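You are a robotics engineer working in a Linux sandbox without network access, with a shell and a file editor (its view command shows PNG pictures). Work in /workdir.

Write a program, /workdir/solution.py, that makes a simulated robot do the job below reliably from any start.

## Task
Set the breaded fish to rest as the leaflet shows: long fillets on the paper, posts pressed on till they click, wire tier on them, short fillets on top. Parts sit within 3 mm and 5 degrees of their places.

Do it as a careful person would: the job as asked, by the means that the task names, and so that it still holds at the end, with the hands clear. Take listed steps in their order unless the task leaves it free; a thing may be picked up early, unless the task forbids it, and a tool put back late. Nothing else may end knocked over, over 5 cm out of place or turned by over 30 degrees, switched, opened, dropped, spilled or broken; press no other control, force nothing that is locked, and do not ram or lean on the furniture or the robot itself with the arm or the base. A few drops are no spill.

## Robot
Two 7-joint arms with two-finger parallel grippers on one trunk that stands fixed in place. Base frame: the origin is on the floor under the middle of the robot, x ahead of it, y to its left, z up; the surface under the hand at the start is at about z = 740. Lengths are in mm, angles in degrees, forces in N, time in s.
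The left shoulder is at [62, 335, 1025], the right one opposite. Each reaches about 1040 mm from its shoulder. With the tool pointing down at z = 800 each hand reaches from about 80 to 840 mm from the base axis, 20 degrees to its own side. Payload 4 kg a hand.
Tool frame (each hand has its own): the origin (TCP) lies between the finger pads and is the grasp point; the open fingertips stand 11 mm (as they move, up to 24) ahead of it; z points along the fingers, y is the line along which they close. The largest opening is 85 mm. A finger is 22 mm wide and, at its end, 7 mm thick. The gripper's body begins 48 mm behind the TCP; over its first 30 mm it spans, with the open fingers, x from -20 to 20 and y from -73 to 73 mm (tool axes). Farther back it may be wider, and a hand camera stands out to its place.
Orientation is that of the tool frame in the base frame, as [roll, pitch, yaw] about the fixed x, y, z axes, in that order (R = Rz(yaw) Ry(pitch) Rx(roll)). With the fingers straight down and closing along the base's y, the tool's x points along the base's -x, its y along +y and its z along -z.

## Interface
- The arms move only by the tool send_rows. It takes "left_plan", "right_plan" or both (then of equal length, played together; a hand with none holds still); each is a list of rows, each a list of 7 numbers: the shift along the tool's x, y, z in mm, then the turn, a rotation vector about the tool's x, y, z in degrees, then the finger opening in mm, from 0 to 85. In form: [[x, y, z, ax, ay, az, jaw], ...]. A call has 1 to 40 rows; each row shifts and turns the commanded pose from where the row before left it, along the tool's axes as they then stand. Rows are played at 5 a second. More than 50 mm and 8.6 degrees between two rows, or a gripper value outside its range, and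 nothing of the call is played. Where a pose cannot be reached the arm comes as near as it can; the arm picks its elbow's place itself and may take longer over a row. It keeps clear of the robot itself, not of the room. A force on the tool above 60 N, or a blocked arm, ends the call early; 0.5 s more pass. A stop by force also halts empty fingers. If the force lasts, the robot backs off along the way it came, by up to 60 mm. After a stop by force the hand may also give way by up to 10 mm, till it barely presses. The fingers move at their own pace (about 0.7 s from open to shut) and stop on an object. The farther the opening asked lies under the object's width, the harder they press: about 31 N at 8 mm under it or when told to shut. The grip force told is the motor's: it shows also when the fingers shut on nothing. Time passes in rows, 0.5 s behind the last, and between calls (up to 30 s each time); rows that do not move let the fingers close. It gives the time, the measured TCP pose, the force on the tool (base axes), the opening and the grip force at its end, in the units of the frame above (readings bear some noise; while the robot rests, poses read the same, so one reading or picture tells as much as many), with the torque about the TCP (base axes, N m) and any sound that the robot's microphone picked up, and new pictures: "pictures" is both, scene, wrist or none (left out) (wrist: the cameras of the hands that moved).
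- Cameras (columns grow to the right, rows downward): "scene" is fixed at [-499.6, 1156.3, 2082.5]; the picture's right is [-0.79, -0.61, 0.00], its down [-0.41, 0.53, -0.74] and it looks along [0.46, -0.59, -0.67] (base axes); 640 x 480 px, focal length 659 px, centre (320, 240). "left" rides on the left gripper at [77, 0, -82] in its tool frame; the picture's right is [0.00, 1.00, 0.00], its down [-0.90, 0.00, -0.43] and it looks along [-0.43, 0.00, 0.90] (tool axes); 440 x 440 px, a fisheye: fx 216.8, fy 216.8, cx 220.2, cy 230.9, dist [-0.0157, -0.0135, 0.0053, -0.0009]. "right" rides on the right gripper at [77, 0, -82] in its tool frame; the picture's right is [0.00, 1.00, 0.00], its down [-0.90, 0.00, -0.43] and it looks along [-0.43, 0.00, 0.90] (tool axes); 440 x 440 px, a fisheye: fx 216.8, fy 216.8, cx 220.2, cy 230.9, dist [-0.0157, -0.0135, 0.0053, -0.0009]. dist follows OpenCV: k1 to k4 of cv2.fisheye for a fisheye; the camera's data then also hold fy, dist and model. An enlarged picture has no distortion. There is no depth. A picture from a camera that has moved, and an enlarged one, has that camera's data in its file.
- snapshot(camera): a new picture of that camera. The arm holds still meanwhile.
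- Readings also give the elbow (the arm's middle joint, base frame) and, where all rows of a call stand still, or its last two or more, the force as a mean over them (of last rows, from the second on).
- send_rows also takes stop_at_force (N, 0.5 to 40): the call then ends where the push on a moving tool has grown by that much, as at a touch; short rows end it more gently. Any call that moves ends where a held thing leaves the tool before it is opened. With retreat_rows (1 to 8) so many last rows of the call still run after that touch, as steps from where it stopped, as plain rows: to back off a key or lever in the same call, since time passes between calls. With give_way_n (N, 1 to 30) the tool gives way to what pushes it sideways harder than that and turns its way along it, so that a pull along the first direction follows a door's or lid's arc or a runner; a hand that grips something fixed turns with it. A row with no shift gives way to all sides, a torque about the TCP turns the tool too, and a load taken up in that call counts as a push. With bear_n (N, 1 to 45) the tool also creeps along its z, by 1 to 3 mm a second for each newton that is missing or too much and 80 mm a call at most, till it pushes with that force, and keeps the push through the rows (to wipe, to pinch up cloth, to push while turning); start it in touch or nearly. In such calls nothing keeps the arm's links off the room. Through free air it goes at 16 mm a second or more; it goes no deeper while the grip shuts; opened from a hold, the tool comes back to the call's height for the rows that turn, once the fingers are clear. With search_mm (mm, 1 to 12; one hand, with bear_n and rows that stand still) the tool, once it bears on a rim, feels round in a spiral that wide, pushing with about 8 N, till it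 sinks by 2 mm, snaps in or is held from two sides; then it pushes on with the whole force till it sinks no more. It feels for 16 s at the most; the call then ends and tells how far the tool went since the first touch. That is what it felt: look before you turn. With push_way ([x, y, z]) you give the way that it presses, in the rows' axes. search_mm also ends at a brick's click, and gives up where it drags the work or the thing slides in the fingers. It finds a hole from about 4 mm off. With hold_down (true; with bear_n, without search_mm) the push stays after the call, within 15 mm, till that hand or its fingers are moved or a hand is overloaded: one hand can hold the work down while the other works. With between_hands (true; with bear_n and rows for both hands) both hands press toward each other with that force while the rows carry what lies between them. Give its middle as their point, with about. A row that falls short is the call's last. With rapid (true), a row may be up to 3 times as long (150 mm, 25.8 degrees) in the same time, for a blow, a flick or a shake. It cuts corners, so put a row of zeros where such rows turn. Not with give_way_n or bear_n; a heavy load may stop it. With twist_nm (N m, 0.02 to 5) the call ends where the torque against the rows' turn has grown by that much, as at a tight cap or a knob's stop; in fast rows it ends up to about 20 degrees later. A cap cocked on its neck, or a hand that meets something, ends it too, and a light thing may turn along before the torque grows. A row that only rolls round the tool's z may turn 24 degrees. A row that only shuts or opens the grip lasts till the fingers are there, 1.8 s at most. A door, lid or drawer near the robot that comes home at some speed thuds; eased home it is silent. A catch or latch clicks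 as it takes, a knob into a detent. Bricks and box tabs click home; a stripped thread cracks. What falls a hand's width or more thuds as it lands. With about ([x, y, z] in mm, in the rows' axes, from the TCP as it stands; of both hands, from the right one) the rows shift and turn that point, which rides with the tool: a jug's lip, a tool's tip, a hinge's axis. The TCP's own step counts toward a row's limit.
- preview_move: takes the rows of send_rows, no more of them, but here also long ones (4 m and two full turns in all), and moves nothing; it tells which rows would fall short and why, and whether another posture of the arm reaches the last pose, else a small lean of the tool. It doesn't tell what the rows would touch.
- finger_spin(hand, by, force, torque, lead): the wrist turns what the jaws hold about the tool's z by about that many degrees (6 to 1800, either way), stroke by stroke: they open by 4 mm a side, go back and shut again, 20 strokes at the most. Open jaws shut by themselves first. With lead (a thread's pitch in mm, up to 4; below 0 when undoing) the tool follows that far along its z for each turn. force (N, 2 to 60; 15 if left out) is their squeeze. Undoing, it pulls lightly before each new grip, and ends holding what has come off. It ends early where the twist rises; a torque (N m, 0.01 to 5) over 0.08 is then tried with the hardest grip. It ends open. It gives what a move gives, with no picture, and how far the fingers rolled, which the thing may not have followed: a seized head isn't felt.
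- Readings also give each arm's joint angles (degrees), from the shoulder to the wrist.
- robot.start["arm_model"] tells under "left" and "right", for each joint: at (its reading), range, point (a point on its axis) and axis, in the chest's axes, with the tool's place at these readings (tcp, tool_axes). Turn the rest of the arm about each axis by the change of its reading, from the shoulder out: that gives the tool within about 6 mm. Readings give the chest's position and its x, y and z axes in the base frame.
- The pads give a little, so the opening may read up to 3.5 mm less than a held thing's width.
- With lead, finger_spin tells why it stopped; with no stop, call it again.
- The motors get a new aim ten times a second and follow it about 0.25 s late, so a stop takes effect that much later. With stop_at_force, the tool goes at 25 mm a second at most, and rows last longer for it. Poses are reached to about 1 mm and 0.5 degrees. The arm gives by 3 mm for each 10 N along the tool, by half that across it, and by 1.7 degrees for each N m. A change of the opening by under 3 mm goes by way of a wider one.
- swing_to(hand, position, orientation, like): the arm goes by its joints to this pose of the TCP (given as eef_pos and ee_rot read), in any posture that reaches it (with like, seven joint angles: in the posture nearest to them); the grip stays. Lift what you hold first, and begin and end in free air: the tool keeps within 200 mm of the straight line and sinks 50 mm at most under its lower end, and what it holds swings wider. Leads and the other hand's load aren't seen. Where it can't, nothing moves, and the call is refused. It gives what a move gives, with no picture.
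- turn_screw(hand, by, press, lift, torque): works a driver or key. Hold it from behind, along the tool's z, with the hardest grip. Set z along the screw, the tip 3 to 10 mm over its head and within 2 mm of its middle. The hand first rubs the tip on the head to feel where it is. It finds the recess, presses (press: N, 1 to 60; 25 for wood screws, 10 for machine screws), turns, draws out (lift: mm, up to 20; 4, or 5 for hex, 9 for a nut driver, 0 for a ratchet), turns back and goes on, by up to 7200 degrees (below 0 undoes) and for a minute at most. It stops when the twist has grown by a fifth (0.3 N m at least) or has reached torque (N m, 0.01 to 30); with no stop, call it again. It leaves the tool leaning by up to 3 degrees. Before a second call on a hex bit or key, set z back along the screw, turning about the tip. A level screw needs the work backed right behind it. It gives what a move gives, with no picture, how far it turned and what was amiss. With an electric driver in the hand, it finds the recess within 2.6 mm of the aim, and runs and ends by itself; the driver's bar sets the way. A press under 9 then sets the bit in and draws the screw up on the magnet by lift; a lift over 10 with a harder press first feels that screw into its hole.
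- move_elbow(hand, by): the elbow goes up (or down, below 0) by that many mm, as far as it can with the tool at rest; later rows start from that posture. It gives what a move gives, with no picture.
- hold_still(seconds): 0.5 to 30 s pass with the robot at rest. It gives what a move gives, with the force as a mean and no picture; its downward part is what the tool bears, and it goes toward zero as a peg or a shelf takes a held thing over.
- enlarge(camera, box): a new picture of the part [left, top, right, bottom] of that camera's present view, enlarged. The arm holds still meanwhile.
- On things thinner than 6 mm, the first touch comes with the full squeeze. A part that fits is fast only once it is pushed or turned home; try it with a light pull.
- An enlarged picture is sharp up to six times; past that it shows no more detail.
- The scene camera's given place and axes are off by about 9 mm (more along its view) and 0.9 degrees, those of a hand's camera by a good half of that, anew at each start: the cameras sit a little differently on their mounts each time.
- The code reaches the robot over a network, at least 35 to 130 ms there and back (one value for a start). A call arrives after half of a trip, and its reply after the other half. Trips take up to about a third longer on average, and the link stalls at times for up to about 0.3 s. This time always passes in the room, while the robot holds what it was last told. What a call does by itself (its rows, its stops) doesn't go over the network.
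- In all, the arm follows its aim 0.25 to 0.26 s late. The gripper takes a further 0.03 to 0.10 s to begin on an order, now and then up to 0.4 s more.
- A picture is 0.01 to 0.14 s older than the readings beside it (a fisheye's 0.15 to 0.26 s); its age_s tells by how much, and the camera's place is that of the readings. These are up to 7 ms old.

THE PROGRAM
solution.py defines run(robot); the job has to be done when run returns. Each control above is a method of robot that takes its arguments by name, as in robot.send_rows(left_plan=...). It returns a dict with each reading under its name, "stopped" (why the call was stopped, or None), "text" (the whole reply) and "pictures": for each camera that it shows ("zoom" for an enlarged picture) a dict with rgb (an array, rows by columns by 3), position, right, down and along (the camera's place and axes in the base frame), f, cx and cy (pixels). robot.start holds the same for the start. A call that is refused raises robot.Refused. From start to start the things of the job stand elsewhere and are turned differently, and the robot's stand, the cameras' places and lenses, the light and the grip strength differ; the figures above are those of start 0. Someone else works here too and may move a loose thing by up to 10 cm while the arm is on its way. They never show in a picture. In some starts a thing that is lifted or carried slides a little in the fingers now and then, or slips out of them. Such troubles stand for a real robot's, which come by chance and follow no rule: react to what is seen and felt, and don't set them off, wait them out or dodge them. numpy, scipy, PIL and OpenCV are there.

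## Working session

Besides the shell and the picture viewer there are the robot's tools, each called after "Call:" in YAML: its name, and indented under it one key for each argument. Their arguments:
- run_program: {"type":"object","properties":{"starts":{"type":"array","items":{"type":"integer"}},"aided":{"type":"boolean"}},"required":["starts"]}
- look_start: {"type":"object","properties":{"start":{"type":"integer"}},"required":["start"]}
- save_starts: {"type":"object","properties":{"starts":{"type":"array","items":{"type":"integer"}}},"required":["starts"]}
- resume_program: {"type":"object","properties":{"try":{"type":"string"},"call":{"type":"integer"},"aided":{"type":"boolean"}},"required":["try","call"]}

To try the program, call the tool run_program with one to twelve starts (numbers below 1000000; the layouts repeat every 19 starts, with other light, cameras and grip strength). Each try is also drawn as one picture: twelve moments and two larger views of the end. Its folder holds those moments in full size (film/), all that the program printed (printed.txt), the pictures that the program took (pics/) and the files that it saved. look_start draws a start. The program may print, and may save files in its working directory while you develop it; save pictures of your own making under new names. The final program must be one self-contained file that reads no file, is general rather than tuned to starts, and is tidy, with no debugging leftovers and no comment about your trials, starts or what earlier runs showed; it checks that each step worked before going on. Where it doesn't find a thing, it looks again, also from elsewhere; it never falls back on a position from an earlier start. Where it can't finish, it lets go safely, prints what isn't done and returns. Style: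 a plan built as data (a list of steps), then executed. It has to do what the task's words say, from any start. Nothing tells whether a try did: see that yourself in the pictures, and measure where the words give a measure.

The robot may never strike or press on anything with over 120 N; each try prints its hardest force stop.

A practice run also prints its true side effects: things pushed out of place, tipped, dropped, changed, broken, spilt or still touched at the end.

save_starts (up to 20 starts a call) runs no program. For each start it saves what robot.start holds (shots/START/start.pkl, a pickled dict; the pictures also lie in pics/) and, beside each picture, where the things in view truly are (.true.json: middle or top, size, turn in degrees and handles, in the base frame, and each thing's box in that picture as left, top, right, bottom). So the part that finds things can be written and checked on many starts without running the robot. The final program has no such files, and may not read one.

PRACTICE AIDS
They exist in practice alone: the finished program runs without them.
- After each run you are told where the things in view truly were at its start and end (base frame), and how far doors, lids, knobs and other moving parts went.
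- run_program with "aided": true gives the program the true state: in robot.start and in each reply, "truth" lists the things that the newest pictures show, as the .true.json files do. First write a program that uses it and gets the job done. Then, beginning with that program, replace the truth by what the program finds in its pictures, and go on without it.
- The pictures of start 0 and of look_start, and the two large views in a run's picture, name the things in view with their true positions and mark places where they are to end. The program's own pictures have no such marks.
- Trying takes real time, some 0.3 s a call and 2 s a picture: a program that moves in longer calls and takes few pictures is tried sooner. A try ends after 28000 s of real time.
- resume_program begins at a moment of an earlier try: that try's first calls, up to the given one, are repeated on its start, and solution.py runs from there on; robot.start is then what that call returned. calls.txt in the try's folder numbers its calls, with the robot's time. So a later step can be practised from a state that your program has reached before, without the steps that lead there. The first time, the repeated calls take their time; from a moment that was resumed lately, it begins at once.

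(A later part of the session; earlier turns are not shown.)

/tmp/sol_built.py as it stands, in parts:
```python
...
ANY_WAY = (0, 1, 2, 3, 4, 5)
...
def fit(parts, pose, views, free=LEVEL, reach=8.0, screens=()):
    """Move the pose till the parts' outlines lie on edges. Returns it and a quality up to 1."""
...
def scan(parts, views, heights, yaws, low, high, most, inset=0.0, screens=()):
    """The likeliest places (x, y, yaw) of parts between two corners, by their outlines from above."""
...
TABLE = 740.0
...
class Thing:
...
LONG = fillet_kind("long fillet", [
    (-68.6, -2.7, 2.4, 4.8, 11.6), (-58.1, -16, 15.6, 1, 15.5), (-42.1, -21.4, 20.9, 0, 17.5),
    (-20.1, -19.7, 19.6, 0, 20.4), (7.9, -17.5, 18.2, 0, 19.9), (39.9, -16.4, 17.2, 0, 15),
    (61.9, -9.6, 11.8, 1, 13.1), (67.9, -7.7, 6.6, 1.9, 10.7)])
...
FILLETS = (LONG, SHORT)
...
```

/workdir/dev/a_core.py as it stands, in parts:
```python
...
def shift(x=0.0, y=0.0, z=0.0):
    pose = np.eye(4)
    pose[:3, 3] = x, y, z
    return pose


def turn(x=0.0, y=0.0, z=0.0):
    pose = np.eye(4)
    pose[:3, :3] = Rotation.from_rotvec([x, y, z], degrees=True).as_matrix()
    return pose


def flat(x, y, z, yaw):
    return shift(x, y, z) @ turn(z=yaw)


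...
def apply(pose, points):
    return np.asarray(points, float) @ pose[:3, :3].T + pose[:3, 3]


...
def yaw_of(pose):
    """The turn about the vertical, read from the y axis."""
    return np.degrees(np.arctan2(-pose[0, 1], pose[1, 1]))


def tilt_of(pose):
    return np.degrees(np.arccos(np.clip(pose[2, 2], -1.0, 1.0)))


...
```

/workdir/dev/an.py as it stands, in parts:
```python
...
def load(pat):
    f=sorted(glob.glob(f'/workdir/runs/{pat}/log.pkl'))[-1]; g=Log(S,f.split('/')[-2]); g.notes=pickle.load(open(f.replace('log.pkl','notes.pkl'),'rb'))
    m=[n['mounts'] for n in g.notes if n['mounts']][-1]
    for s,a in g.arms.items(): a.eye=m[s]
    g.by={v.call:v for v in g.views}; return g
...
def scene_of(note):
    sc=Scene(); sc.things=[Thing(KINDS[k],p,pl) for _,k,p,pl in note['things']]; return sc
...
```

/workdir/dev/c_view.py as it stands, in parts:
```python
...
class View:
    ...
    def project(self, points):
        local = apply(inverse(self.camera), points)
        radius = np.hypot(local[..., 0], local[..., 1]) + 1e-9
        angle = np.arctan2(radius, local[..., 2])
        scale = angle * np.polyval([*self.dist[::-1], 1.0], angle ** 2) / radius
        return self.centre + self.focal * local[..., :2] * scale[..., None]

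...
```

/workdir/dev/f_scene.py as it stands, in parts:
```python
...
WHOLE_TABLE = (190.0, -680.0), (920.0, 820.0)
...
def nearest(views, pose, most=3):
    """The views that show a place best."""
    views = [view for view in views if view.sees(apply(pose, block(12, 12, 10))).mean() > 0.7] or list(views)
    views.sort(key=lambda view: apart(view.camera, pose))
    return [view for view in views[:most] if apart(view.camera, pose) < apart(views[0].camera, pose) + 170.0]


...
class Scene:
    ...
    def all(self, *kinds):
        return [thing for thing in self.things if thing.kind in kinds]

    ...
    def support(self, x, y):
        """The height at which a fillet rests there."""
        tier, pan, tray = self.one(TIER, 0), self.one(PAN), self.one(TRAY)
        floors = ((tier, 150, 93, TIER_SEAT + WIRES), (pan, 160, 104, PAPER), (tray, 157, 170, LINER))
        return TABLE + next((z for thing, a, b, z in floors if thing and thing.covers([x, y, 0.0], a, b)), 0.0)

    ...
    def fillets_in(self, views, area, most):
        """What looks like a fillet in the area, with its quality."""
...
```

```bash
cd /workdir/dev; cat an.py show.py t_pic.py t_sl.py; ls ../runs/017_start104; cat ../runs/017_start1*/printed.txt | cut -c1-160 | uniq -c | awk '$1>0' | head -150 | grep -v "^ *1 lay\|^ *1 press" | head -80
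```

```text
import sys,time,re; sys.path.insert(0,'/workdir/dev')
from off import *
from truth import things
S=build('a_core','b_arm','c_view','d_fit','e_shapes','f_scene','g_plan','h_job'); globals().update({k:v for k,v in S.__dict__.items() if not k.startswith('_') and k!='run'})
np.set_printoptions(suppress=True,precision=2,linewidth=160)
KINDS={k.name:k for k in (LONG,SHORT,PAN,TRAY,POST,TIER,LEAFLET)}
WORD={LONG:'long',SHORT:'short',PAN:'pan',TRAY:'tray',POST:'post',TIER:'tier',LEAFLET:'leaflet'}
def load(pat):
    f=sorted(glob.glob(f'/workdir/runs/{pat}/log.pkl'))[-1]; g=Log(S,f.split('/')[-2]); g.notes=pickle.load(open(f.replace('log.pkl','notes.pkl'),'rb'))
    m=[n['mounts'] for n in g.notes if n['mounts']][-1]
    for s,a in g.arms.items(): a.eye=m[s]
    g.by={v.call:v for v in g.views}; return g
def loads(pat):
    for f in sorted(glob.glob(f'/workdir/runs/{pat}/log.pkl')): yield load(f.split('/')[-2])
def scene_of(note):
    sc=Scene(); sc.things=[Thing(KINDS[k],p,pl) for _,k,p,pl in note['things']]; return sc
def draw(v,things,scale=2,gain=1.0,col=(255,0,255)):
    im=cv2.resize(np.clip(v.rgb*gain,0,255).astype('u1'),None,fx=scale,fy=scale,interpolation=cv2.INTER_CUBIC)
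    for t in things:
        for p in t.kind.parts:
            P=apply(t.pose,p.silhouette(apply(inverse(t.pose),v.camera[:3,3]),72)); P=P[v.sees(P)]
            for q in v.project(P): cv2.circle(im,tuple(np.rint((q+.5)*scale-.5).astype(int).tolist()),1,col,-1)
    cv2.putText(im,str(v.call),(5,25),0,.8,(255,255,0),2); return im
from an import *
def truth_at(g,c,kind,pose):
    for i in range(c,max(c-3,-1),-1):
        T=[t for t in g.L[i][2].get('truth') or [] if WORD[kind] in t['name']]
        if T:
            mid=apply(pose,[0,0,{POST:36,TIER:21.5}.get(kind,10.5)]); t=min(T,key=lambda t:np.linalg.norm(mid-t['centre']))
            d=(mid-t['centre']); d=d if kind is POST else turn(z=-yaw_of(pose))[:3,:3]@d
            return f"err {d.round(1)} "+('' if kind is POST else f"{wrap(yaw_of(pose)-t['yaw']):.1f}")+(f" tilt {t['tilt']}/{tilt_of(pose):.0f}" if t['tilt'] or tilt_of(pose)>1 else '')
    return 'no truth'
def show(g,lo=0,hi=1e9,only=None):
    for n in sorted(g.notes,key=lambda n:n['calls'][1]):
        c=n['calls'][1]; nm=n['name']
        if not lo<=c<=hi or nm in('admit','find_large','approach','fits') or only and nm not in only: continue
        s=''
        if nm=='choose' and not isinstance(n['out'],str):
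            m,t=n['out']; s=f"{t[1]} at {t[2][:3,3].round()} {m[1]} jaw {m[3]} lean {tilt_of(m[2]@turn(y=180)):.0f} cost {m[5]:.1f} {'' if m[6] else 'NOT FINAL'}"
        elif nm=='watch':
            a=n['args'][0]; k=KINDS[a[1]]; c2=[t for t in n['things'] if t[1]==a[1]]
            if isinstance(n['out'],str): s=n['out']
            else:
                t=min(c2,key=lambda t:apart(t[2],a[2])); s=f"{a[1]} moved {(inverse(a[2])@t[2])[:3,3].round(1)} {wrap(yaw_of(t[2])-yaw_of(a[2])):.1f} "+truth_at(g,c,k,t[2])
        elif nm=='see_load' and n['held']:
            side,k,load=n['held']; tool=[v for v in g.views if v.call<=c and v.arm.side==side][-1].tool; s=f"{k} load {load[:3,3].round(1)} "+truth_at(g,c,KINDS[k],tool@load)
        elif nm in('check_pan','check_stand','calibrate_camera'):
            s=truth_at(g,c,PAN,scene_of(n).one(PAN).pose)+f" calls {n['calls']}"
        elif nm=='take_stock': s=str([(t[1][:2],*t[2][:2,3].round().astype(int).tolist()) for t in n['things']])
        else: s=f"{[a for a in n['args'] if isinstance(a,(str,int))]} -> {n['out'] if isinstance(n['out'],(str,bool,np.bool_,float)) else ''}"
        if nm in('watch','see_load','check_pan','check_stand'): s+=' q '+' '.join([f'{f[3]:.2f}' for m in g.notes if m['name']=='fits' for f in m['out'] if f[0]==c][:3])
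        print(c,f"t{g.L[c][2].get('time',0):.0f}" if 'time' in g.L[c][2] else '',nm,s)
def calls(g,lo,hi):
    for i in range(lo,hi+1):
        n,k,r,tag=g.L[i]
        if n=='snapshot': print(i,'snapshot',k['camera']); continue
        for s in ('left','right'):
            if s+'_plan' in k or k.get('hand')==s:
                extra=[l[:230] for l in r['text'].split('\n') if not re.match(r'(left|right)[_ ]|time|chest|truth',l)]
                print(i,n[:4],s[0],len(k.get(s+'_plan',[])),{a:b for a,b in k.items() if 'plan' not in a and a!='push_way'},r[s+'_eef_pos'],r[s+'_ee_rot'],'F',r[s+'_ft_force'],'w',r[s+'_grip_width'],*extra)
if __name__=='__main__':
    g=load(sys.argv[1]); a=[int(x) for x in sys.argv[3:]]
    (calls if sys.argv[2:3]==['calls'] else show)(g,*a)
from show import *
g=load(sys.argv[1]); ims=[]
for c in map(int,sys.argv[2:]):
    n=[n for n in g.notes if n['things'] and n['calls'][1]>=c]; n=min(n,key=lambda n:n['calls'][1])
    ims.append(draw(g.by[c],scene_of(n).things,1.5,1.3))
while len(ims)%3: ims.append(ims[0]*0)
cv2.imwrite('/workdir/my/a.png',np.vstack([np.hstack(ims[i:i+3]) for i in range(0,len(ims),3)])[...,::-1])
from an import *
for g in loads(sys.argv[1]):
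    for i,(n,k,r,tag) in enumerate(g.L):
        if i and 'left the tool' in (r.get('stopped') or ''):
            s='left' if 'left_plan' in k else 'right'
            j=max(x['calls'][1] for x in g.notes if x['name']=='take' and x['calls'][1]<=i); tk=[x for x in g.notes if x['name']=='take' and x['calls'][1]==j][0]
            th=tk['args'][0]; p0=np.array(g.L[j-1][2][s+'_eef_pos']); kind=KINDS[th[1]]
            print(g.name,i,th[1],'from',th[2][:3,3].round(),round(yaw_of(th[2])),'hand moved',(np.array(r[s+'_eef_pos'])-p0).round(),'dt',round(r['time']-g.L[j-1][2]['time'],1),r['stopped'][:18])
            T0=[t for L in g.L[j-8:j] for t in L[2].get('truth') or [] if WORD[kind] in t['name']]
            old={tuple(t['centre']) for t in T0}
            print('     ',[(t['centre'],t['yaw'],t['tilt']) for t in g.L[i+2][2].get('truth') or [] if WORD[kind] in t['name'] and np.hypot(*(np.array(t['centre'][:2])-r[s+'_eef_pos'][:2]))<(200 if kind is TIER else 60)])
calls.txt
film
film.png
log.pkl
notes.pkl
pics
printed.txt
solution.py
      1 DROP long fillet [ 623. -134.  844.] call 161
      2 lay long fillet 2 on the paper: a long fillet is not where it was
      2 lay long fillet 2 on the paper: not found: long fillet
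      3 lay long fillet 2 on the paper: a long fillet is not where it was
      3 lay long fillet 2 on the paper: not found: long fillet
      1 Not done: lay long fillet 2 on the paper, and the 15 steps after it.
      1 calls 1059 pics 401 t 2819.5 cpu 1253
      1 DROP long fillet [464. 145. 842.] call 115
      1 DROP post [450.  83. 842.] call 288
      3 press post 4 on till it clicks: the hands cannot get at a post
      3 press post 4 on till it clicks: not found: post
      2 press post 4 on till it clicks: the hands cannot get at a post
      1 Not done: press post 4 on till it clicks, and the 8 steps after it.
      1 calls 1294 pics 453 t 3331.5 cpu 1550
      1 DROP long fillet [ 561. -210.  840.] call 149
     11 lay long fillet 1 on the paper: not found: long fillet
      1 Not done: lay long fillet 1 on the paper, and the 16 steps after it.
      1 calls 1013 pics 381 t 2681.8 cpu 822
      1 DROP long fillet [612.  86. 843.] call 198
      1 DROP post [673. 263. 842.] call 361
     11 press post 1 on till it clicks: not found: post
      1 Not done: press post 1 on till it clicks, and the 11 steps after it.
      1 calls 1250 pics 442 t 3189.1 cpu 1834
      1 DROP long fillet [472.   7. 841.] call 183
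      1 DROP post [516. 178. 842.] call 357
      1 DROP short fillet [ 378. -148.  786.] call 543
      1 The fish is set to rest.
      1 calls 699 pics 157 t 1558.3 cpu 250
      1 DROP long fillet [ 641. -289.  785.] call 164
      1 DROP post [627. 121. 841.] call 487
     11 press post 4 on till it clicks: the hands cannot get at a post
      1 Not done: press post 4 on till it clicks, and the 8 steps after it.
      1 calls 1416 pics 488 t 3667.6 cpu 2034
      1 DROP long fillet [429. 139. 841.] call 285
     11 lay long fillet 3 on the paper: not found: long fillet
      1 Not done: lay long fillet 3 on the paper, and the 14 steps after it.
      1 calls 1171 pics 436 t 3065.7 cpu 1538
      1 DROP long fillet [ 592. -399.  833.] call 176
      1 DROP post [577. 183. 842.] call 273
      2 press post 4 on till it clicks: not found: post
      5 press post 4 on till it clicks: the hands cannot get at a post
      1 Not done: press post 4 on till it clicks, and the 8 steps after it.
      1 calls 1245 pics 432 t 3214.7 cpu 1450
```

```bash
cd /workdir/dev; export OMP_NUM_THREADS=1 OPENBLAS_NUM_THREADS=1; ls -d ../runs/01[0-6]*/log.pkl | wc -l; cat ../runs/0*/printed.txt | grep "left the tool" | sed 's/ [0-9] on.*stopped in/ /; s/(.*//' | sort | uniq -c; timeout 550 python3 -u t_sl.py '01[2-6]*' 2>&1 | cut -c1-200
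```

```text
32
      1 lay long fillet  row 1 
      2 lay long fillet  row 10 
      3 lay long fillet  row 7 
      1 lay long fillet  row 8 
      1 lay long fillet  row 9 
      2 lay short fillet  row 1 
      1 lay short fillet  row 2 
      1 lay short fillet  row 36 
      1 lay short fillet  row 38 
      1 lay short fillet  row 6 
      4 lay short fillet  row 7 
      1 set the wire tier on the posts: the left arm was stopped: stopped in row 1 
      1 set the wire tier on the posts: the left arm was stopped: stopped in row 9 
014_start58 330 short fillet from [ 522. -165.  752.] 88 hand moved [ 89. 409. 115.] dt 9.8 stopped in row 36 
      [([605.0, 205.0, 819.0], -106.0, 0)]
015_start58 357 short fillet from [ 520. -300.  752.] 93 hand moved [ 0. -1. 25.] dt 2.5 stopped in row 7 (
      [([528.0, -301.0, 762.0], 97.0, 0)]
015_start58 432 short fillet from [617. 125. 808.] -90 hand moved [ 2.  1. 24.] dt 2.3 stopped in row 7 (
      [([613.0, 186.0, 819.0], -89.0, 0), ([616.0, 127.0, 819.0], -90.0, 0)]
016_start102 294 tier from [558. 489. 748.] -104 hand moved [-1. -0. 25.] dt 2.8 stopped in row 1 (
      [([558.0, 488.0, 769.0], -104.0, 0)]
016_start102 338 tier from [558. 488. 748.] -104 hand moved [  0. -27. 127.] dt 4.5 stopped in row 9 (
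      [([557.0, 489.0, 769.0], -104.0, 0)]
016_start106 111 long fillet from [ 618. -317.  752.] 88 hand moved [-7. 42. 90.] dt 4.6 stopped in row 10 
      [([627.0, -316.0, 762.0], 83.0, 0)]
016_start112 397 short fillet from [569.  84. 808.] -92 hand moved [-2. -2. 60.] dt 4.3 stopped in row 6 (
      [([552.0, 82.0, 819.0], -84.0, 0)]
```

```bash
cd /workdir/dev; cat off.py truth.py | head -80; python3 - <<'EOF'
import sys
sys.path.insert(0,'.')
from an import *
for r,c in (('017_start104',161),('017_start116',149),('017_start127',285)):
    g=load(r)
    for i in range(c,c+40):
        T=[t for t in g.L[i][2].get('truth') or [] if 'long' in t['name']]
        if i>c+5 and len(T)==4: print(r,i,[(t['centre'],t['yaw'],t['tilt']) for t in T]); break
print(T[0])
EOF
```

```text
"""offline harness"""
import pickle,glob,sys,types,numpy as np,cv2
sys.path.insert(0,'/workdir/dev')
from mont import mont
def build(*mods):
    m=types.ModuleType('sol'); sys.modules['sol']=m
    src=''.join(open(f'/workdir/dev/{x}.py').read() for x in mods)
    open('/tmp/sol_built.py','w').write(src)
    exec(compile(src,'/tmp/sol_built.py','exec'),m.__dict__); return m
def unpack(p): return {**p,'rgb':cv2.imdecode(np.frombuffer(p['rgb'],np.uint8),1)}
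class Log:
    def __init__(s,S,run):
        s.name=run.split('/')[-1]; s.L=pickle.load(open(f'/workdir/runs/{s.name}/log.pkl','rb'))
        st=dict(s.L[0][2]); st['pictures']={c:unpack(p) for c,p in st['pictures'].items()}
        s.robot=types.SimpleNamespace(start=st); rd=dict(st)
        s.arms={k:S.Arm(s.robot,k,rd) for k in ('left','right')}
        s.views=[]; s.truth={}
        s.n=int(s.name.split('start')[1])
        for i,(n,k,r,tag) in enumerate(s.L[1:]):
            rd.update({a:b for a,b in r.items() if a!='pictures'})
            for c,p in r['pictures'].items():
                side=k.get('camera',c)
                if side=='scene' or c=='zoom': continue
                v=S.View(unpack(p),s.arms[side]); v.tag=tag; v.truth=r.get('truth'); v.call=i+1; v.zoom=c=='zoom'; s.views.append(v)
        from truth import things
        s.things=things(s.n%19)
    def tagged(s,tag,side=None): return [v for v in s.views if v.tag==tag and side in (None,v.arm.side)]
    def true(s,name): return [t for t in s.things if name in t['name']]
def logs(S,pat='00[78]*'):
    for f in sorted(glob.glob(f'/workdir/runs/{pat}/log.pkl')):
        if '008_start20' in f or '008_start29' in f: continue
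        yield Log(S,f.split('/')[-2])
def calibrated(g):
    C=pickle.load(open('/workdir/dev/mounts.pkl','rb'))
    for s,a in g.arms.items(): a.eye=a.eye@C[g.name,s]
    return g
import json,glob
def things(s):
    T={}
    for f in glob.glob(f'/workdir/shots/{s}/pics/*.true.json'):
        for t in json.load(open(f))['things']: T[(t['name'],tuple(t['centre']))]=t
    return list(T.values())
017_start104 167 [([613.0, -106.0, 768.0], 69.0, 103), ([618.0, -216.0, 762.0], 88.0, 0), ([489.0, -449.0, 750.0], 86.0, 0), ([589.0, 204.0, 757.0], -89.0, 0)]
017_start116 155 [([576.0, -198.0, 762.0], -87.0, 0), ([564.0, -211.0, 781.0], 119.0, 6), ([455.0, -487.0, 750.0], 75.0, 0), ([642.0, -376.0, 762.0], 16.0, 0)]
017_start127 291 [([576.0, -148.0, 762.0], -87.0, 0), ([462.0, 142.0, 761.0], -10.0, 142), ([494.0, 140.0, 757.0], 179.0, 0), ([548.0, 140.0, 757.0], -180.0, 0)]
{'name': 'long breaded fillet', 'centre': [576.0, -148.0, 762.0], 'size': [41.0, 140.0, 21.0], 'yaw': -87.0, 'tilt': 0, 'foot_top_z': [752.0, 773.0]}
```

```bash
cd /workdir/dev; export OMP_NUM_THREADS=1 OPENBLAS_NUM_THREADS=1; cat > t_order.py <<'EOF'
import pickle,glob,sys,numpy as np
for f in sorted(glob.glob(f'/workdir/runs/{sys.argv[1]}/notes.pkl')):
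    N=[n for n in pickle.load(open(f,'rb')) if n['name']=='let_go']
    print(f.split('/')[-2],''.join({'long fillet':'L','short fillet':'s','post':'P','tier':'T'}[n['out'][1]] if n['args'][0] is not None else '.' for n in N if not isinstance(n['out'],str)))
EOF
python3 t_order.py '01[56]*'; timeout 300 python3 - <<'EOF'
from an import *
import subprocess
for r in ('017_start116','017_start104','017_start127'):
    g=load(r); print(r,[(n['calls'],n['args'][1]) for n in g.notes if n['name']=='take_stock'][:5])
g=load('017_start116'); ims=[]
vs=[v for v in g.views if 149<v.call<290]
vs=nearest(vs,shift(564,-211,770),3)
g2=load('017_start104'); vs+=nearest([v for v in g2.views if 161<v.call<300],shift(613,-106,770),3)
g3=load('017_start127'); vs+=nearest([v for v in g3.views if 285<v.call<420],shift(462,142,770),3)
P=[(564,-211,775)]*3+[(613,-106,768)]*3+[(462,142,761)]*3
for v,p in zip(vs,P):
    u=v.project(np.array([p],float))[0]
    ims.append(cv2.resize(cv2.getRectSubPix(v.rgb,(180,180),tuple(map(float,u))),None,fx=2,fy=2,interpolation=cv2.INTER_CUBIC))
cv2.imwrite('/workdir/my/a.png',np.vstack([np.hstack(ims[i:i+3]) for i in range(0,len(ims),3)])[...,::-1])
EOF
```

```text
015_start58 LLLLPPPPTsssss
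015_start59 LLLL.PPPPTssssss
015_start65 LLLLLPPPPTsssss
015_start71 LLLLPPPPTsssss
015_start74 LLLLPPPPTssss
015_start79 LLLLLPPPPTssssss
015_start80 LLLLPPPPTssss
015_start82 LLLLPPPPTssssss
015_start88 LLLLLPPPPTssss
015_start91 LLLLLPPPPTsssss
016_start100 LLLLLLPPPPTssssss
016_start102 LLLLPPPPTssss
016_start103 LLLLLLPPPPTsssss
016_start104 
016_start105 LLLLLPPPPTsssss
016_start106 LLLLPPPPTsssss
016_start108 LLLLPPPPTssssss
016_start111 LLLLPPPPTssss
016_start112 LLLLLPPPPTsssss
016_start113 LLLLPPPPTssss
016_start95 LLLLPPPPTssss
016_start96 LLLLPPPPTssssTraceback (most recent call last):
  File "<stdin>", line 4, in <module>
IndexError: list index out of range
```

View /workdir/my/a.png

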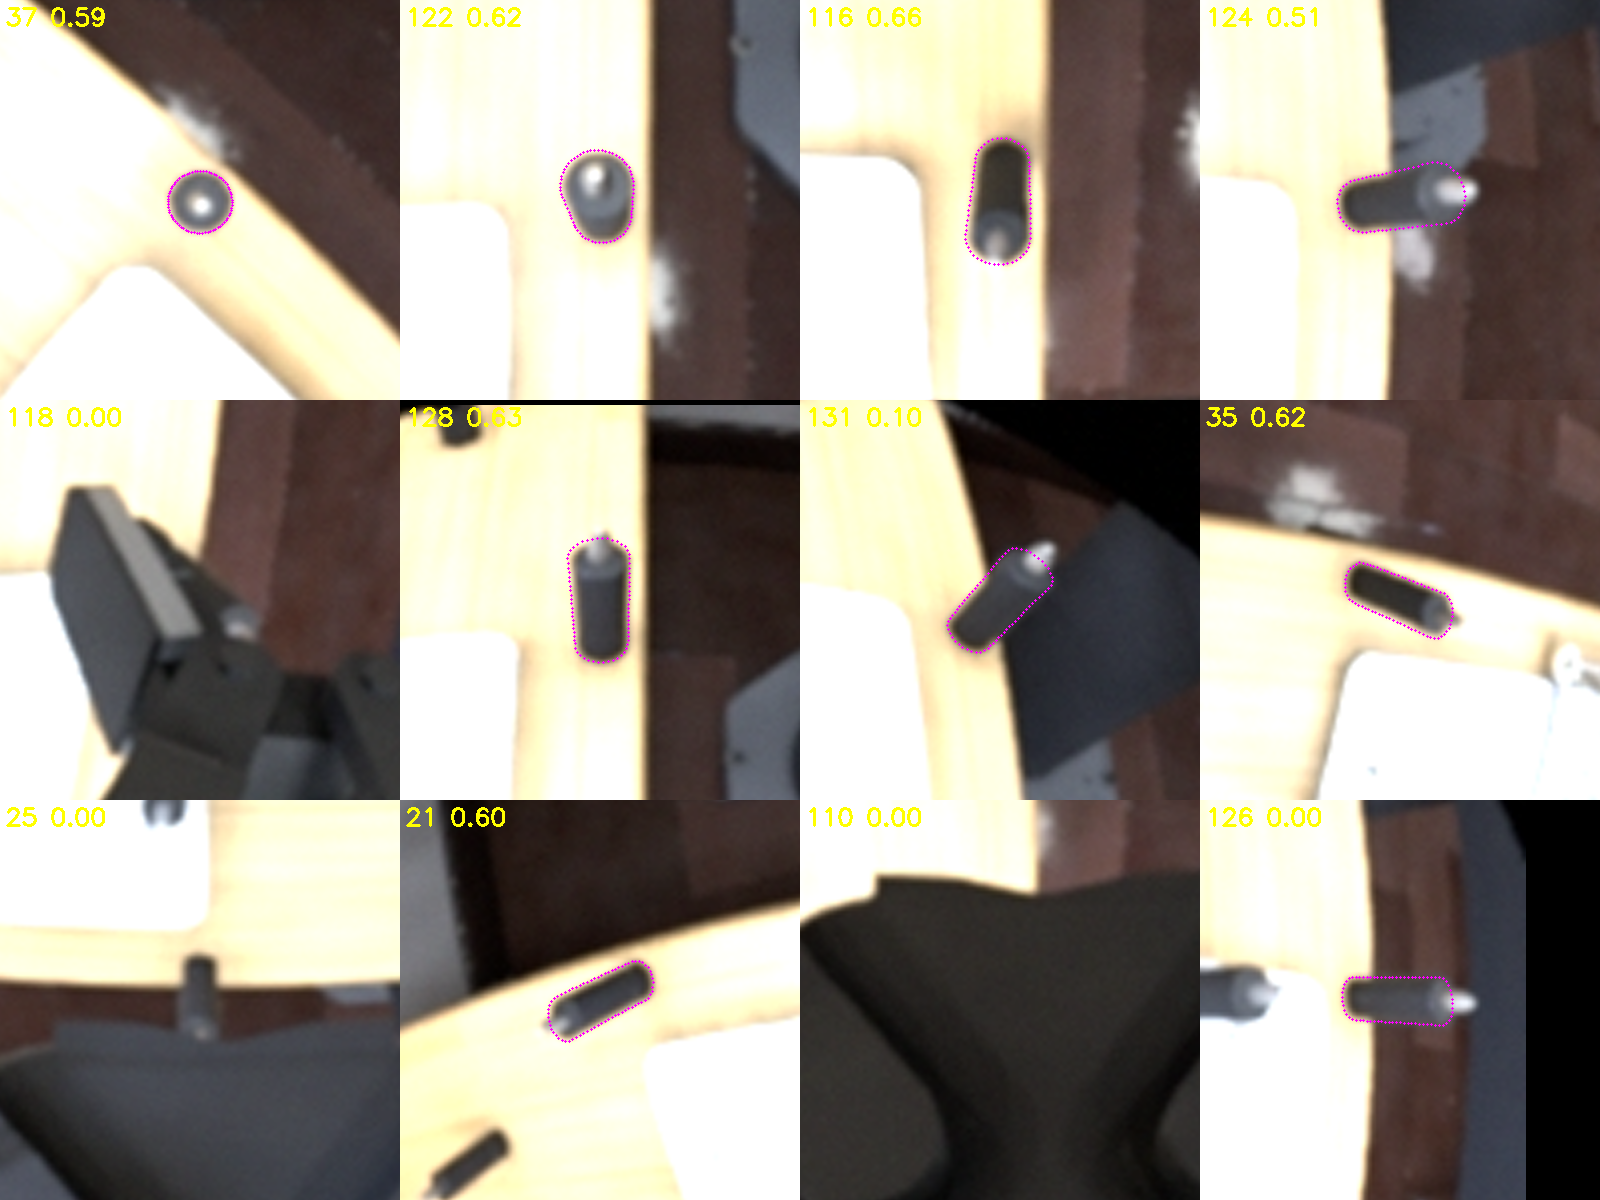

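```bash
cd /workdir/dev; export OMP_NUM_THREADS=1 OPENBLAS_NUM_THREADS=1; timeout 300 python3 - <<'EOF'
from an import *
ims=[]
for r,c,p in (('017_start116',149,(564,-211,781)),('017_start104',161,(613,-106,768)),('017_start127',285,(462,142,761))):
    g=load(r); print(r,[n['calls'] for n in g.notes if n['name']=='take_stock'][:5])
    for v in nearest([v for v in g.views if c<v.call<c+125],shift(*p),3):
        u=v.project(np.array([p],float))[0]
        ims.append(cv2.resize(cv2.getRectSubPix(v.rgb,(200,150),tuple(map(float,u))),None,fx=2,fy=2,interpolation=cv2.INTER_CUBIC))
cv2.imwrite('/workdir/my/a.png',np.vstack([np.hstack(ims[i:i+3]) for i in range(0,len(ims),3)])[...,::-1])
EOF
```

```text
017_start116 [(90, 90), (137, 137), (187, 187), (229, 229), (263, 263)]
017_start104 [(81, 81), (126, 126), (200, 200), (246, 246), (278, 278)]
017_start127 [(95, 95), (143, 143), (185, 185), (229, 229), (327, 327)]
```

View /workdir/my/a.png

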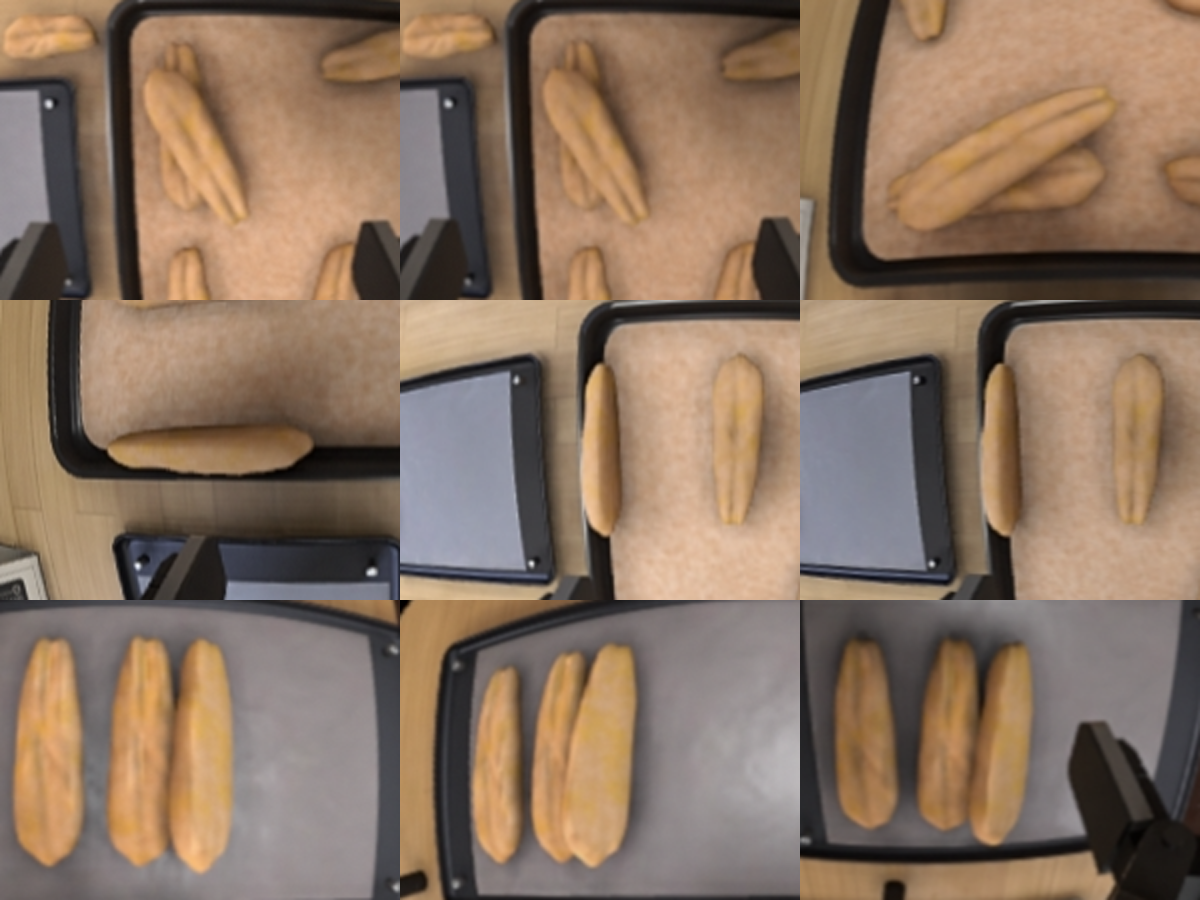

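```bash
cd /workdir/dev; export OMP_NUM_THREADS=1 OPENBLAS_NUM_THREADS=1; cat > t_pr.py <<'EOF'
from an import *
import time
for r,lo,mid,hi,p in (('017_start116',149,187,229,(564,-211,781)),('017_start104',161,200,246,(613,-106,768)),('017_start127',285,327,372,(462,142,761))):
    g=load(r); N=[n for n in g.notes if n['name']=='take_stock' and n['calls'][0]>lo][:2]
    for n in N:
        hi=n['calls'][0]; views=[v for v in g.views if lo+3<v.call<=hi]; sc=scene_of(n)
        t=time.time(); found=sc.fillets_in(views,WHOLE_TABLE,16)
        print(r,hi,len(views),'t',round(time.time()-t),[(t.kind.name[0],*t.pose[:2,3].round().astype(int).tolist()) for t in sc.all(*FILLETS)])
        for th,q in found:
            if np.hypot(*(th.pose[:2,3]-p[:2]))<45:
                near=nearest(views,th.pose,4); out=[]; t=time.time()
                for roll,way in itertools.product((0,-45,45,90,-90),(0,180)):
                    pose=th.pose@shift(z=20)@turn(z=way)@turn(y=roll)@shift(z=-10)
                    for reach in (14,7): pose,q2=fit(th.kind.parts,pose,near,ANY_WAY,reach,sc.screens)
                    out.append((round(q2,2),roll,way,apply(pose,[0,0,10.5]).round().astype(int).tolist(),round(yaw_of(pose)),round(tilt_of(pose))))
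                print('   ',th.kind.name,th.pose[:2,3].round(),round(yaw_of(th.pose)),'q %.2f'%q,len(near),'t %.1f'%(time.time()-t),sorted(out)[::-1][:4])
EOF
timeout 550 python3 -u t_pr.py
```

```text
017_start116 187 10 t 9 [('l', 641, -376), ('s', 421, -402), ('l', 452, -484), ('s', 429, -198), ('s', 657, -82)]
017_start116 229 30 t 17 [('l', 642, -376), ('l', 455, -486), ('s', 422, -402), ('s', 430, -197), ('s', 429, -334), ('s', 656, -82)]
017_start104 200 10 t 10 [('l', 589, 205), ('l', 619, -215), ('l', 489, -448), ('s', 480, -283), ('s', 432, -171), ('s', 409, -46)]
017_start104 246 30 t 14 [('l', 589, 205), ('l', 490, -449), ('l', 618, -216), ('s', 471, -352), ('s', 479, -284), ('s', 433, -171), ('s', 410, -46)]
    long fillet [589. -70.] 93 q 0.29 4 t 3.4 [(0.28, 90, 0, [591, -73, 760], 92, 62), (0.27, -45, 180, [591, -68, 765], -88, 19), (0.26, 0, 180, [592, -68, 763], -86, 8), (0.26, -90, 0, [576, -78, 756], 91, 114)]
017_start127 327 10 t 15 [('l', 548, 140), ('l', 490, 140), ('s', 429, -146), ('s', 411, -360), ('l', 577, -146), ('s', 431, -283), ('s', 422, -216)]
    long fillet [494. 140.] 179 q 0.30 3 t 2.6 [(0.5, -90, 0, [499, 140, 759], 178, 70), (0.47, -45, 0, [498, 140, 762], 179, 46), (0.42, 90, 180, [499, 140, 758], -5, 73), (0.37, 45, 180, [500, 138, 761], -5, 60)]
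    long fillet [464. 141.] 174 q 0.33 3 t 2.3 [(0.67, 90, 0, [458, 141, 765], 176, 49), (0.67, 45, 0, [459, 141, 765], 176, 41), (0.64, -90, 0, [460, 142, 764], 176, 122), (0.61, 0, 0, [460, 141, 765], 176, 17)]
    short fillet [458. 119.] -1 q 0.15 3 t 2.3 [(0.48, 90, 180, [454, 113, 764], 179, 63), (0.42, 0, 180, [459, 118, 760], 178, 25), (0.41, 45, 180, [457, 117, 762], 179, 37), (0.41, -90, 180, [458, 117, 761], 179, 124)]
    short fillet [480. 109.] -53 q 0.15 4 t 3.0 [(0.24, -90, 180, [480, 104, 749], 133, 117), (0.23, 90, 180, [479, 107, 755], 132, 64), (0.22, -45, 0, [479, 109, 756], -52, 40), (0.21, 0, 0, [480, 110, 757], -55, 26)]
017_start127 372 31 t 14 [('l', 548, 140), ('l', 490, 140), ('s', 412, -359), ('l', 577, -148), ('s', 430, -284), ('s', 423, -215), ('s', 430, -148)]
    long fillet [498. 139.] 0 q 0.25 4 t 4.5 [(0.58, -45, 180, [499, 139, 761], 178, 55), (0.58, -90, 180, [499, 139, 761], 178, 59), (0.54, 90, 0, [499, 139, 762], -5, 61), (0.54, 45, 0, [499, 139, 762], -5, 61)]
    long fillet [461. 142.] 178 q 0.27 4 t 4.2 [(0.73, 45, 0, [459, 141, 766], 176, 37), (0.63, 90, 0, [456, 141, 769], 176, 60), (0.56, 0, 0, [461, 142, 764], 176, 16), (0.53, -90, 0, [458, 141, 768], 178, 116)]
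    long fillet [487. 126.] -17 q 0.08 4 t 3.4 [(0.58, -90, 180, [499, 139, 761], 178, 59), (0.55, 90, 0, [499, 139, 762], -5, 62), (0.53, 45, 0, [499, 139, 762], -5, 61), (0.49, -45, 0, [494, 140, 751], -5, 42)]
    short fillet [460. 118.] 180 q 0.14 4 t 2.9 [(0.46, 45, 0, [457, 117, 762], 179, 36), (0.46, 0, 0, [457, 117, 762], 179, 36), (0.32, -45, 180, [456, 126, 766], 0, 51), (0.32, -90, 180, [453, 125, 746], 3, 118)]
    short fillet [494. 118.] -180 q 0.02 4 t 2.8 [(0.51, -45, 0, [497, 117, 762], 177, 47), (0.51, -90, 0, [497, 118, 762], 177, 48), (0.49, 90, 0, [494, 116, 760], 171, 132), (0.46, 90, 180, [498, 118, 763], -10, 53)]
    short fillet [497. 163.] -178 q 0.08 4 t 3.0 [(0.49, -90, 180, [498, 152, 762], -3, 131), (0.46, 45, 180, [500, 148, 766], -6, 47), (0.43, -45, 0, [499, 163, 763], -180, 38), (0.42, 90, 180, [500, 160, 766], -5, 50)]
    short fillet [483. 106.] -61 q 0.06 4 t 3.0 [(0.16, 0, 0, [484, 103, 758], -65, 20), (0.13, -45, 180, [478, 101, 762], 125, 37), (0.11, 45, 180, [476, 103, 760], 125, 43), (0.11, 45, 0, [482, 104, 755], -60, 39)]
```

```bash
cd /workdir/dev; export OMP_NUM_THREADS=1 OPENBLAS_NUM_THREADS=1; cat > t_pr.py <<'EOF'
from an import *
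import time
for r,lo,p in (('017_start116',149,(564,-211,781)),('017_start104',161,(613,-106,768)),('017_start127',285,(462,142,761))):
    g=load(r); N=[n for n in g.notes if n['name']=='take_stock' and n['calls'][0]>lo][1:2]
    for n in N:
        hi=n['calls'][0]; views=[v for v in g.views if lo+3<v.call<=hi]; sc=scene_of(n)
        print(r,hi,len(views),'true',p)
        kind=LONG
        for x,y,yaw in scan(kind.parts,views,[TABLE+34.0],range(0,360,8),*WHOLE_TABLE,12,2.5):
                th=Thing(kind,flat(x,y,sc.support(x,y)+12,yaw))
                near=nearest(views,th.pose,4); out=[]; t=time.time()
                for roll,way in itertools.product((0,-50,50),(0,180)):
                    pose=th.pose@shift(z=10)@turn(z=way)@turn(y=roll)@shift(z=-10)
                    for reach in (14,7): pose,q2=fit(th.kind.parts,pose,near,ANY_WAY,reach,sc.screens)
                    out.append((round(q2,2),roll,way,apply(pose,[0,0,10.5]).round().astype(int).tolist(),round(yaw_of(pose)),round(tilt_of(pose)),any(map(Thing(kind,pose).overlaps,sc.all(*FILLETS)))))
                print('   ',th.pose[:2,3].round(),round(yaw_of(th.pose)),len(near),sorted(out)[::-1][:2])
EOF
timeout 550 python3 -u t_pr.py
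```

```text
017_start116 229 30 true (564, -211, 781)
    [ 642. -376.] 16 4 [(0.71, -50, 0, [640, -376, 762], 16, 20, True), (0.7, 50, 0, [642, -375, 763], 16, 20, True)]
    [ 562. -210.] 120 4 [(0.61, 0, 0, [564, -211, 783], 119, 11, False), (0.61, -50, 0, [564, -211, 783], 119, 14, False)]
    [ 452. -484.] 80 4 [(0.67, -50, 0, [456, -488, 748], 75, 32, True), (0.65, 0, 0, [455, -486, 747], 75, 10, True)]
    [ 316. -230.] 176 3 [(0.22, -50, 180, [319, -225, 785], -1, 34, False), (0.21, 50, 0, [318, -226, 785], -178, 38, False)]
    [ 316. -206.] 176 3 [(0.22, 50, 0, [318, -223, 775], -179, 30, False), (0.22, -50, 180, [318, -220, 779], -1, 32, False)]
    [ 316. -382.] 176 4 [(0.22, 50, 180, [320, -376, 779], 1, 25, False), (0.17, -50, 180, [318, -377, 778], 0, 30, False)]
    [ 316. -402.] 176 4 [(0.14, 50, 0, [315, -402, 746], 176, 16, False), (0.13, -50, 180, [314, -390, 744], 5, 19, False)]
    [ 316. -258.] 176 4 [(0.21, 50, 0, [315, -251, 746], 177, 14, False), (0.17, -50, 180, [315, -251, 746], 5, 17, False)]
    [ 452. -184.] -72 4 [(0.25, 0, 180, [452, -188, 761], 108, 2, True), (0.23, 50, 180, [457, -187, 759], 110, 29, True)]
    [ 316. -454.] 176 4 [(0.14, -50, 180, [314, -439, 743], 3, 19, False), (0.13, -50, 0, [321, -446, 774], 176, 27, False)]
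    [ 314. -276.] 176 4 [(0.18, 50, 0, [318, -278, 773], -179, 30, False), (0.16, 0, 0, [321, -298, 772], 179, 11, False)]
    [ 316. -294.] 176 4 [(0.18, 50, 0, [318, -303, 777], -178, 34, False), (0.17, -50, 0, [322, -298, 774], 179, 27, False)]
017_start104 246 30 true (613, -106, 768)
    [590. 206.] -88 4 [(0.84, 50, 0, [589, 204, 757], -89, 8, True), (0.84, 0, 0, [589, 204, 757], -89, 0, True)]
    [360. 382.] 176 4 [(0.35, 0, 180, [365, 380, 741], 5, 6, False), (0.35, 0, 0, [365, 380, 742], 175, 5, False)]
    [ 674. -174.] 152 4 [(0.15, 0, 0, [685, -171, 759], 164, 5, True), (0.13, 50, 180, [680, -177, 770], -27, 22, True)]
    [ 488. -444.] 80 4 [(0.68, 0, 0, [490, -450, 752], 86, 34, True), (0.68, -50, 0, [490, -450, 752], 86, 36, True)]
    [360. -78.] 8 4 [(0.24, 0, 180, [363, -96, 773], 177, 18, False), (0.23, 0, 0, [362, -78, 779], 4, 9, False)]
    [352. 542.] 0 3 [(0.5, -50, 0, [356, 540, 748], 3, 70, False), (0.41, 50, 180, [356, 542, 749], -176, 74, False)]
    [ 616. -216.] 88 3 [(0.68, 0, 0, [618, -216, 761], 88, 1, True), (0.67, -50, 0, [618, -217, 763], 88, 19, True)]
    [ 360. -214.] 8 4 [(0.2, 50, 180, [361, -204, 745], 178, 42, False), (0.2, -50, 0, [362, -196, 744], 3, 34, False)]
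    [816. 264.] 176 4 [(0.13, 0, 0, [819, 257, 772], 176, 5, False), (0.12, 50, 0, [825, 253, 759], 178, 55, False)]
    [ 696. -174.] -176 4 [(0.14, -50, 0, [702, -173, 754], -177, 33, False), (0.12, 0, 0, [701, -172, 753], -176, 24, False)]
    [358. 418.] 8 4 [(0.32, 50, 0, [365, 406, 770], 4, 27, False), (0.3, 0, 180, [365, 405, 779], 179, 6, False)]
    [ 358. -250.] 176 4 [(0.21, 50, 0, [362, -254, 741], 177, 31, False), (0.21, -50, 180, [362, -253, 741], 4, 31, False)]
017_start127 372 31 true (462, 142, 761)
    [460. 144.] 176 4 [(0.73, 50, 0, [459, 141, 766], 176, 37, False), (0.64, 0, 0, [460, 142, 764], 176, 23, False)]
    [ 576. -146.] -88 4 [(0.66, 0, 0, [577, -148, 760], -87, 7, True), (0.65, 50, 0, [577, -149, 762], -87, 23, True)]
    [548. 142.] -176 4 [(0.86, 50, 0, [548, 140, 757], 180, 9, True), (0.86, 0, 0, [548, 140, 757], 180, 1, True)]
    [770. 172.] 176 4 [(0.13, -50, 0, [770, 169, 777], 173, 25, False), (0.11, 50, 180, [767, 187, 783], 1, 34, False)]
    [ 452. -136.] -72 4 [(0.2, 50, 0, [450, -139, 770], -72, 29, True), (0.19, 0, 0, [454, -149, 753], -88, 25, True)]
    [ 316. -242.] 176 4 [(0.14, 0, 0, [320, -260, 776], -180, 13, False), (0.13, 50, 0, [315, -219, 747], 177, 19, False)]
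    [ 316. -222.] 176 3 [(0.15, 0, 0, [320, -237, 767], 179, 8, False), (0.14, 50, 0, [318, -235, 772], -180, 24, False)]
    [ 316. -264.] 176 4 [(0.16, 0, 0, [320, -285, 777], -180, 10, False), (0.15, 50, 0, [316, -259, 746], 177, 16, False)]
    [ 398. -340.] -136 4 [(0.27, 0, 0, [391, -337, 761], -133, 11, True), (0.22, -50, 0, [399, -343, 766], -137, 45, True)]
    [ 316. -300.] 176 4 [(0.18, 50, 0, [318, -302, 773], -177, 32, False), (0.14, 0, 0, [320, -313, 765], 179, 11, False)]
    [770. 192.] 0 4 [(0.13, -50, 180, [768, 173, 780], 172, 29, False), (0.1, 0, 180, [772, 187, 780], 175, 6, False)]
    [ 314. -282.] 8 4 [(0.18, 50, 180, [318, -303, 772], -177, 31, False), (0.13, -50, 0, [318, -277, 773], -1, 34, False)]
```

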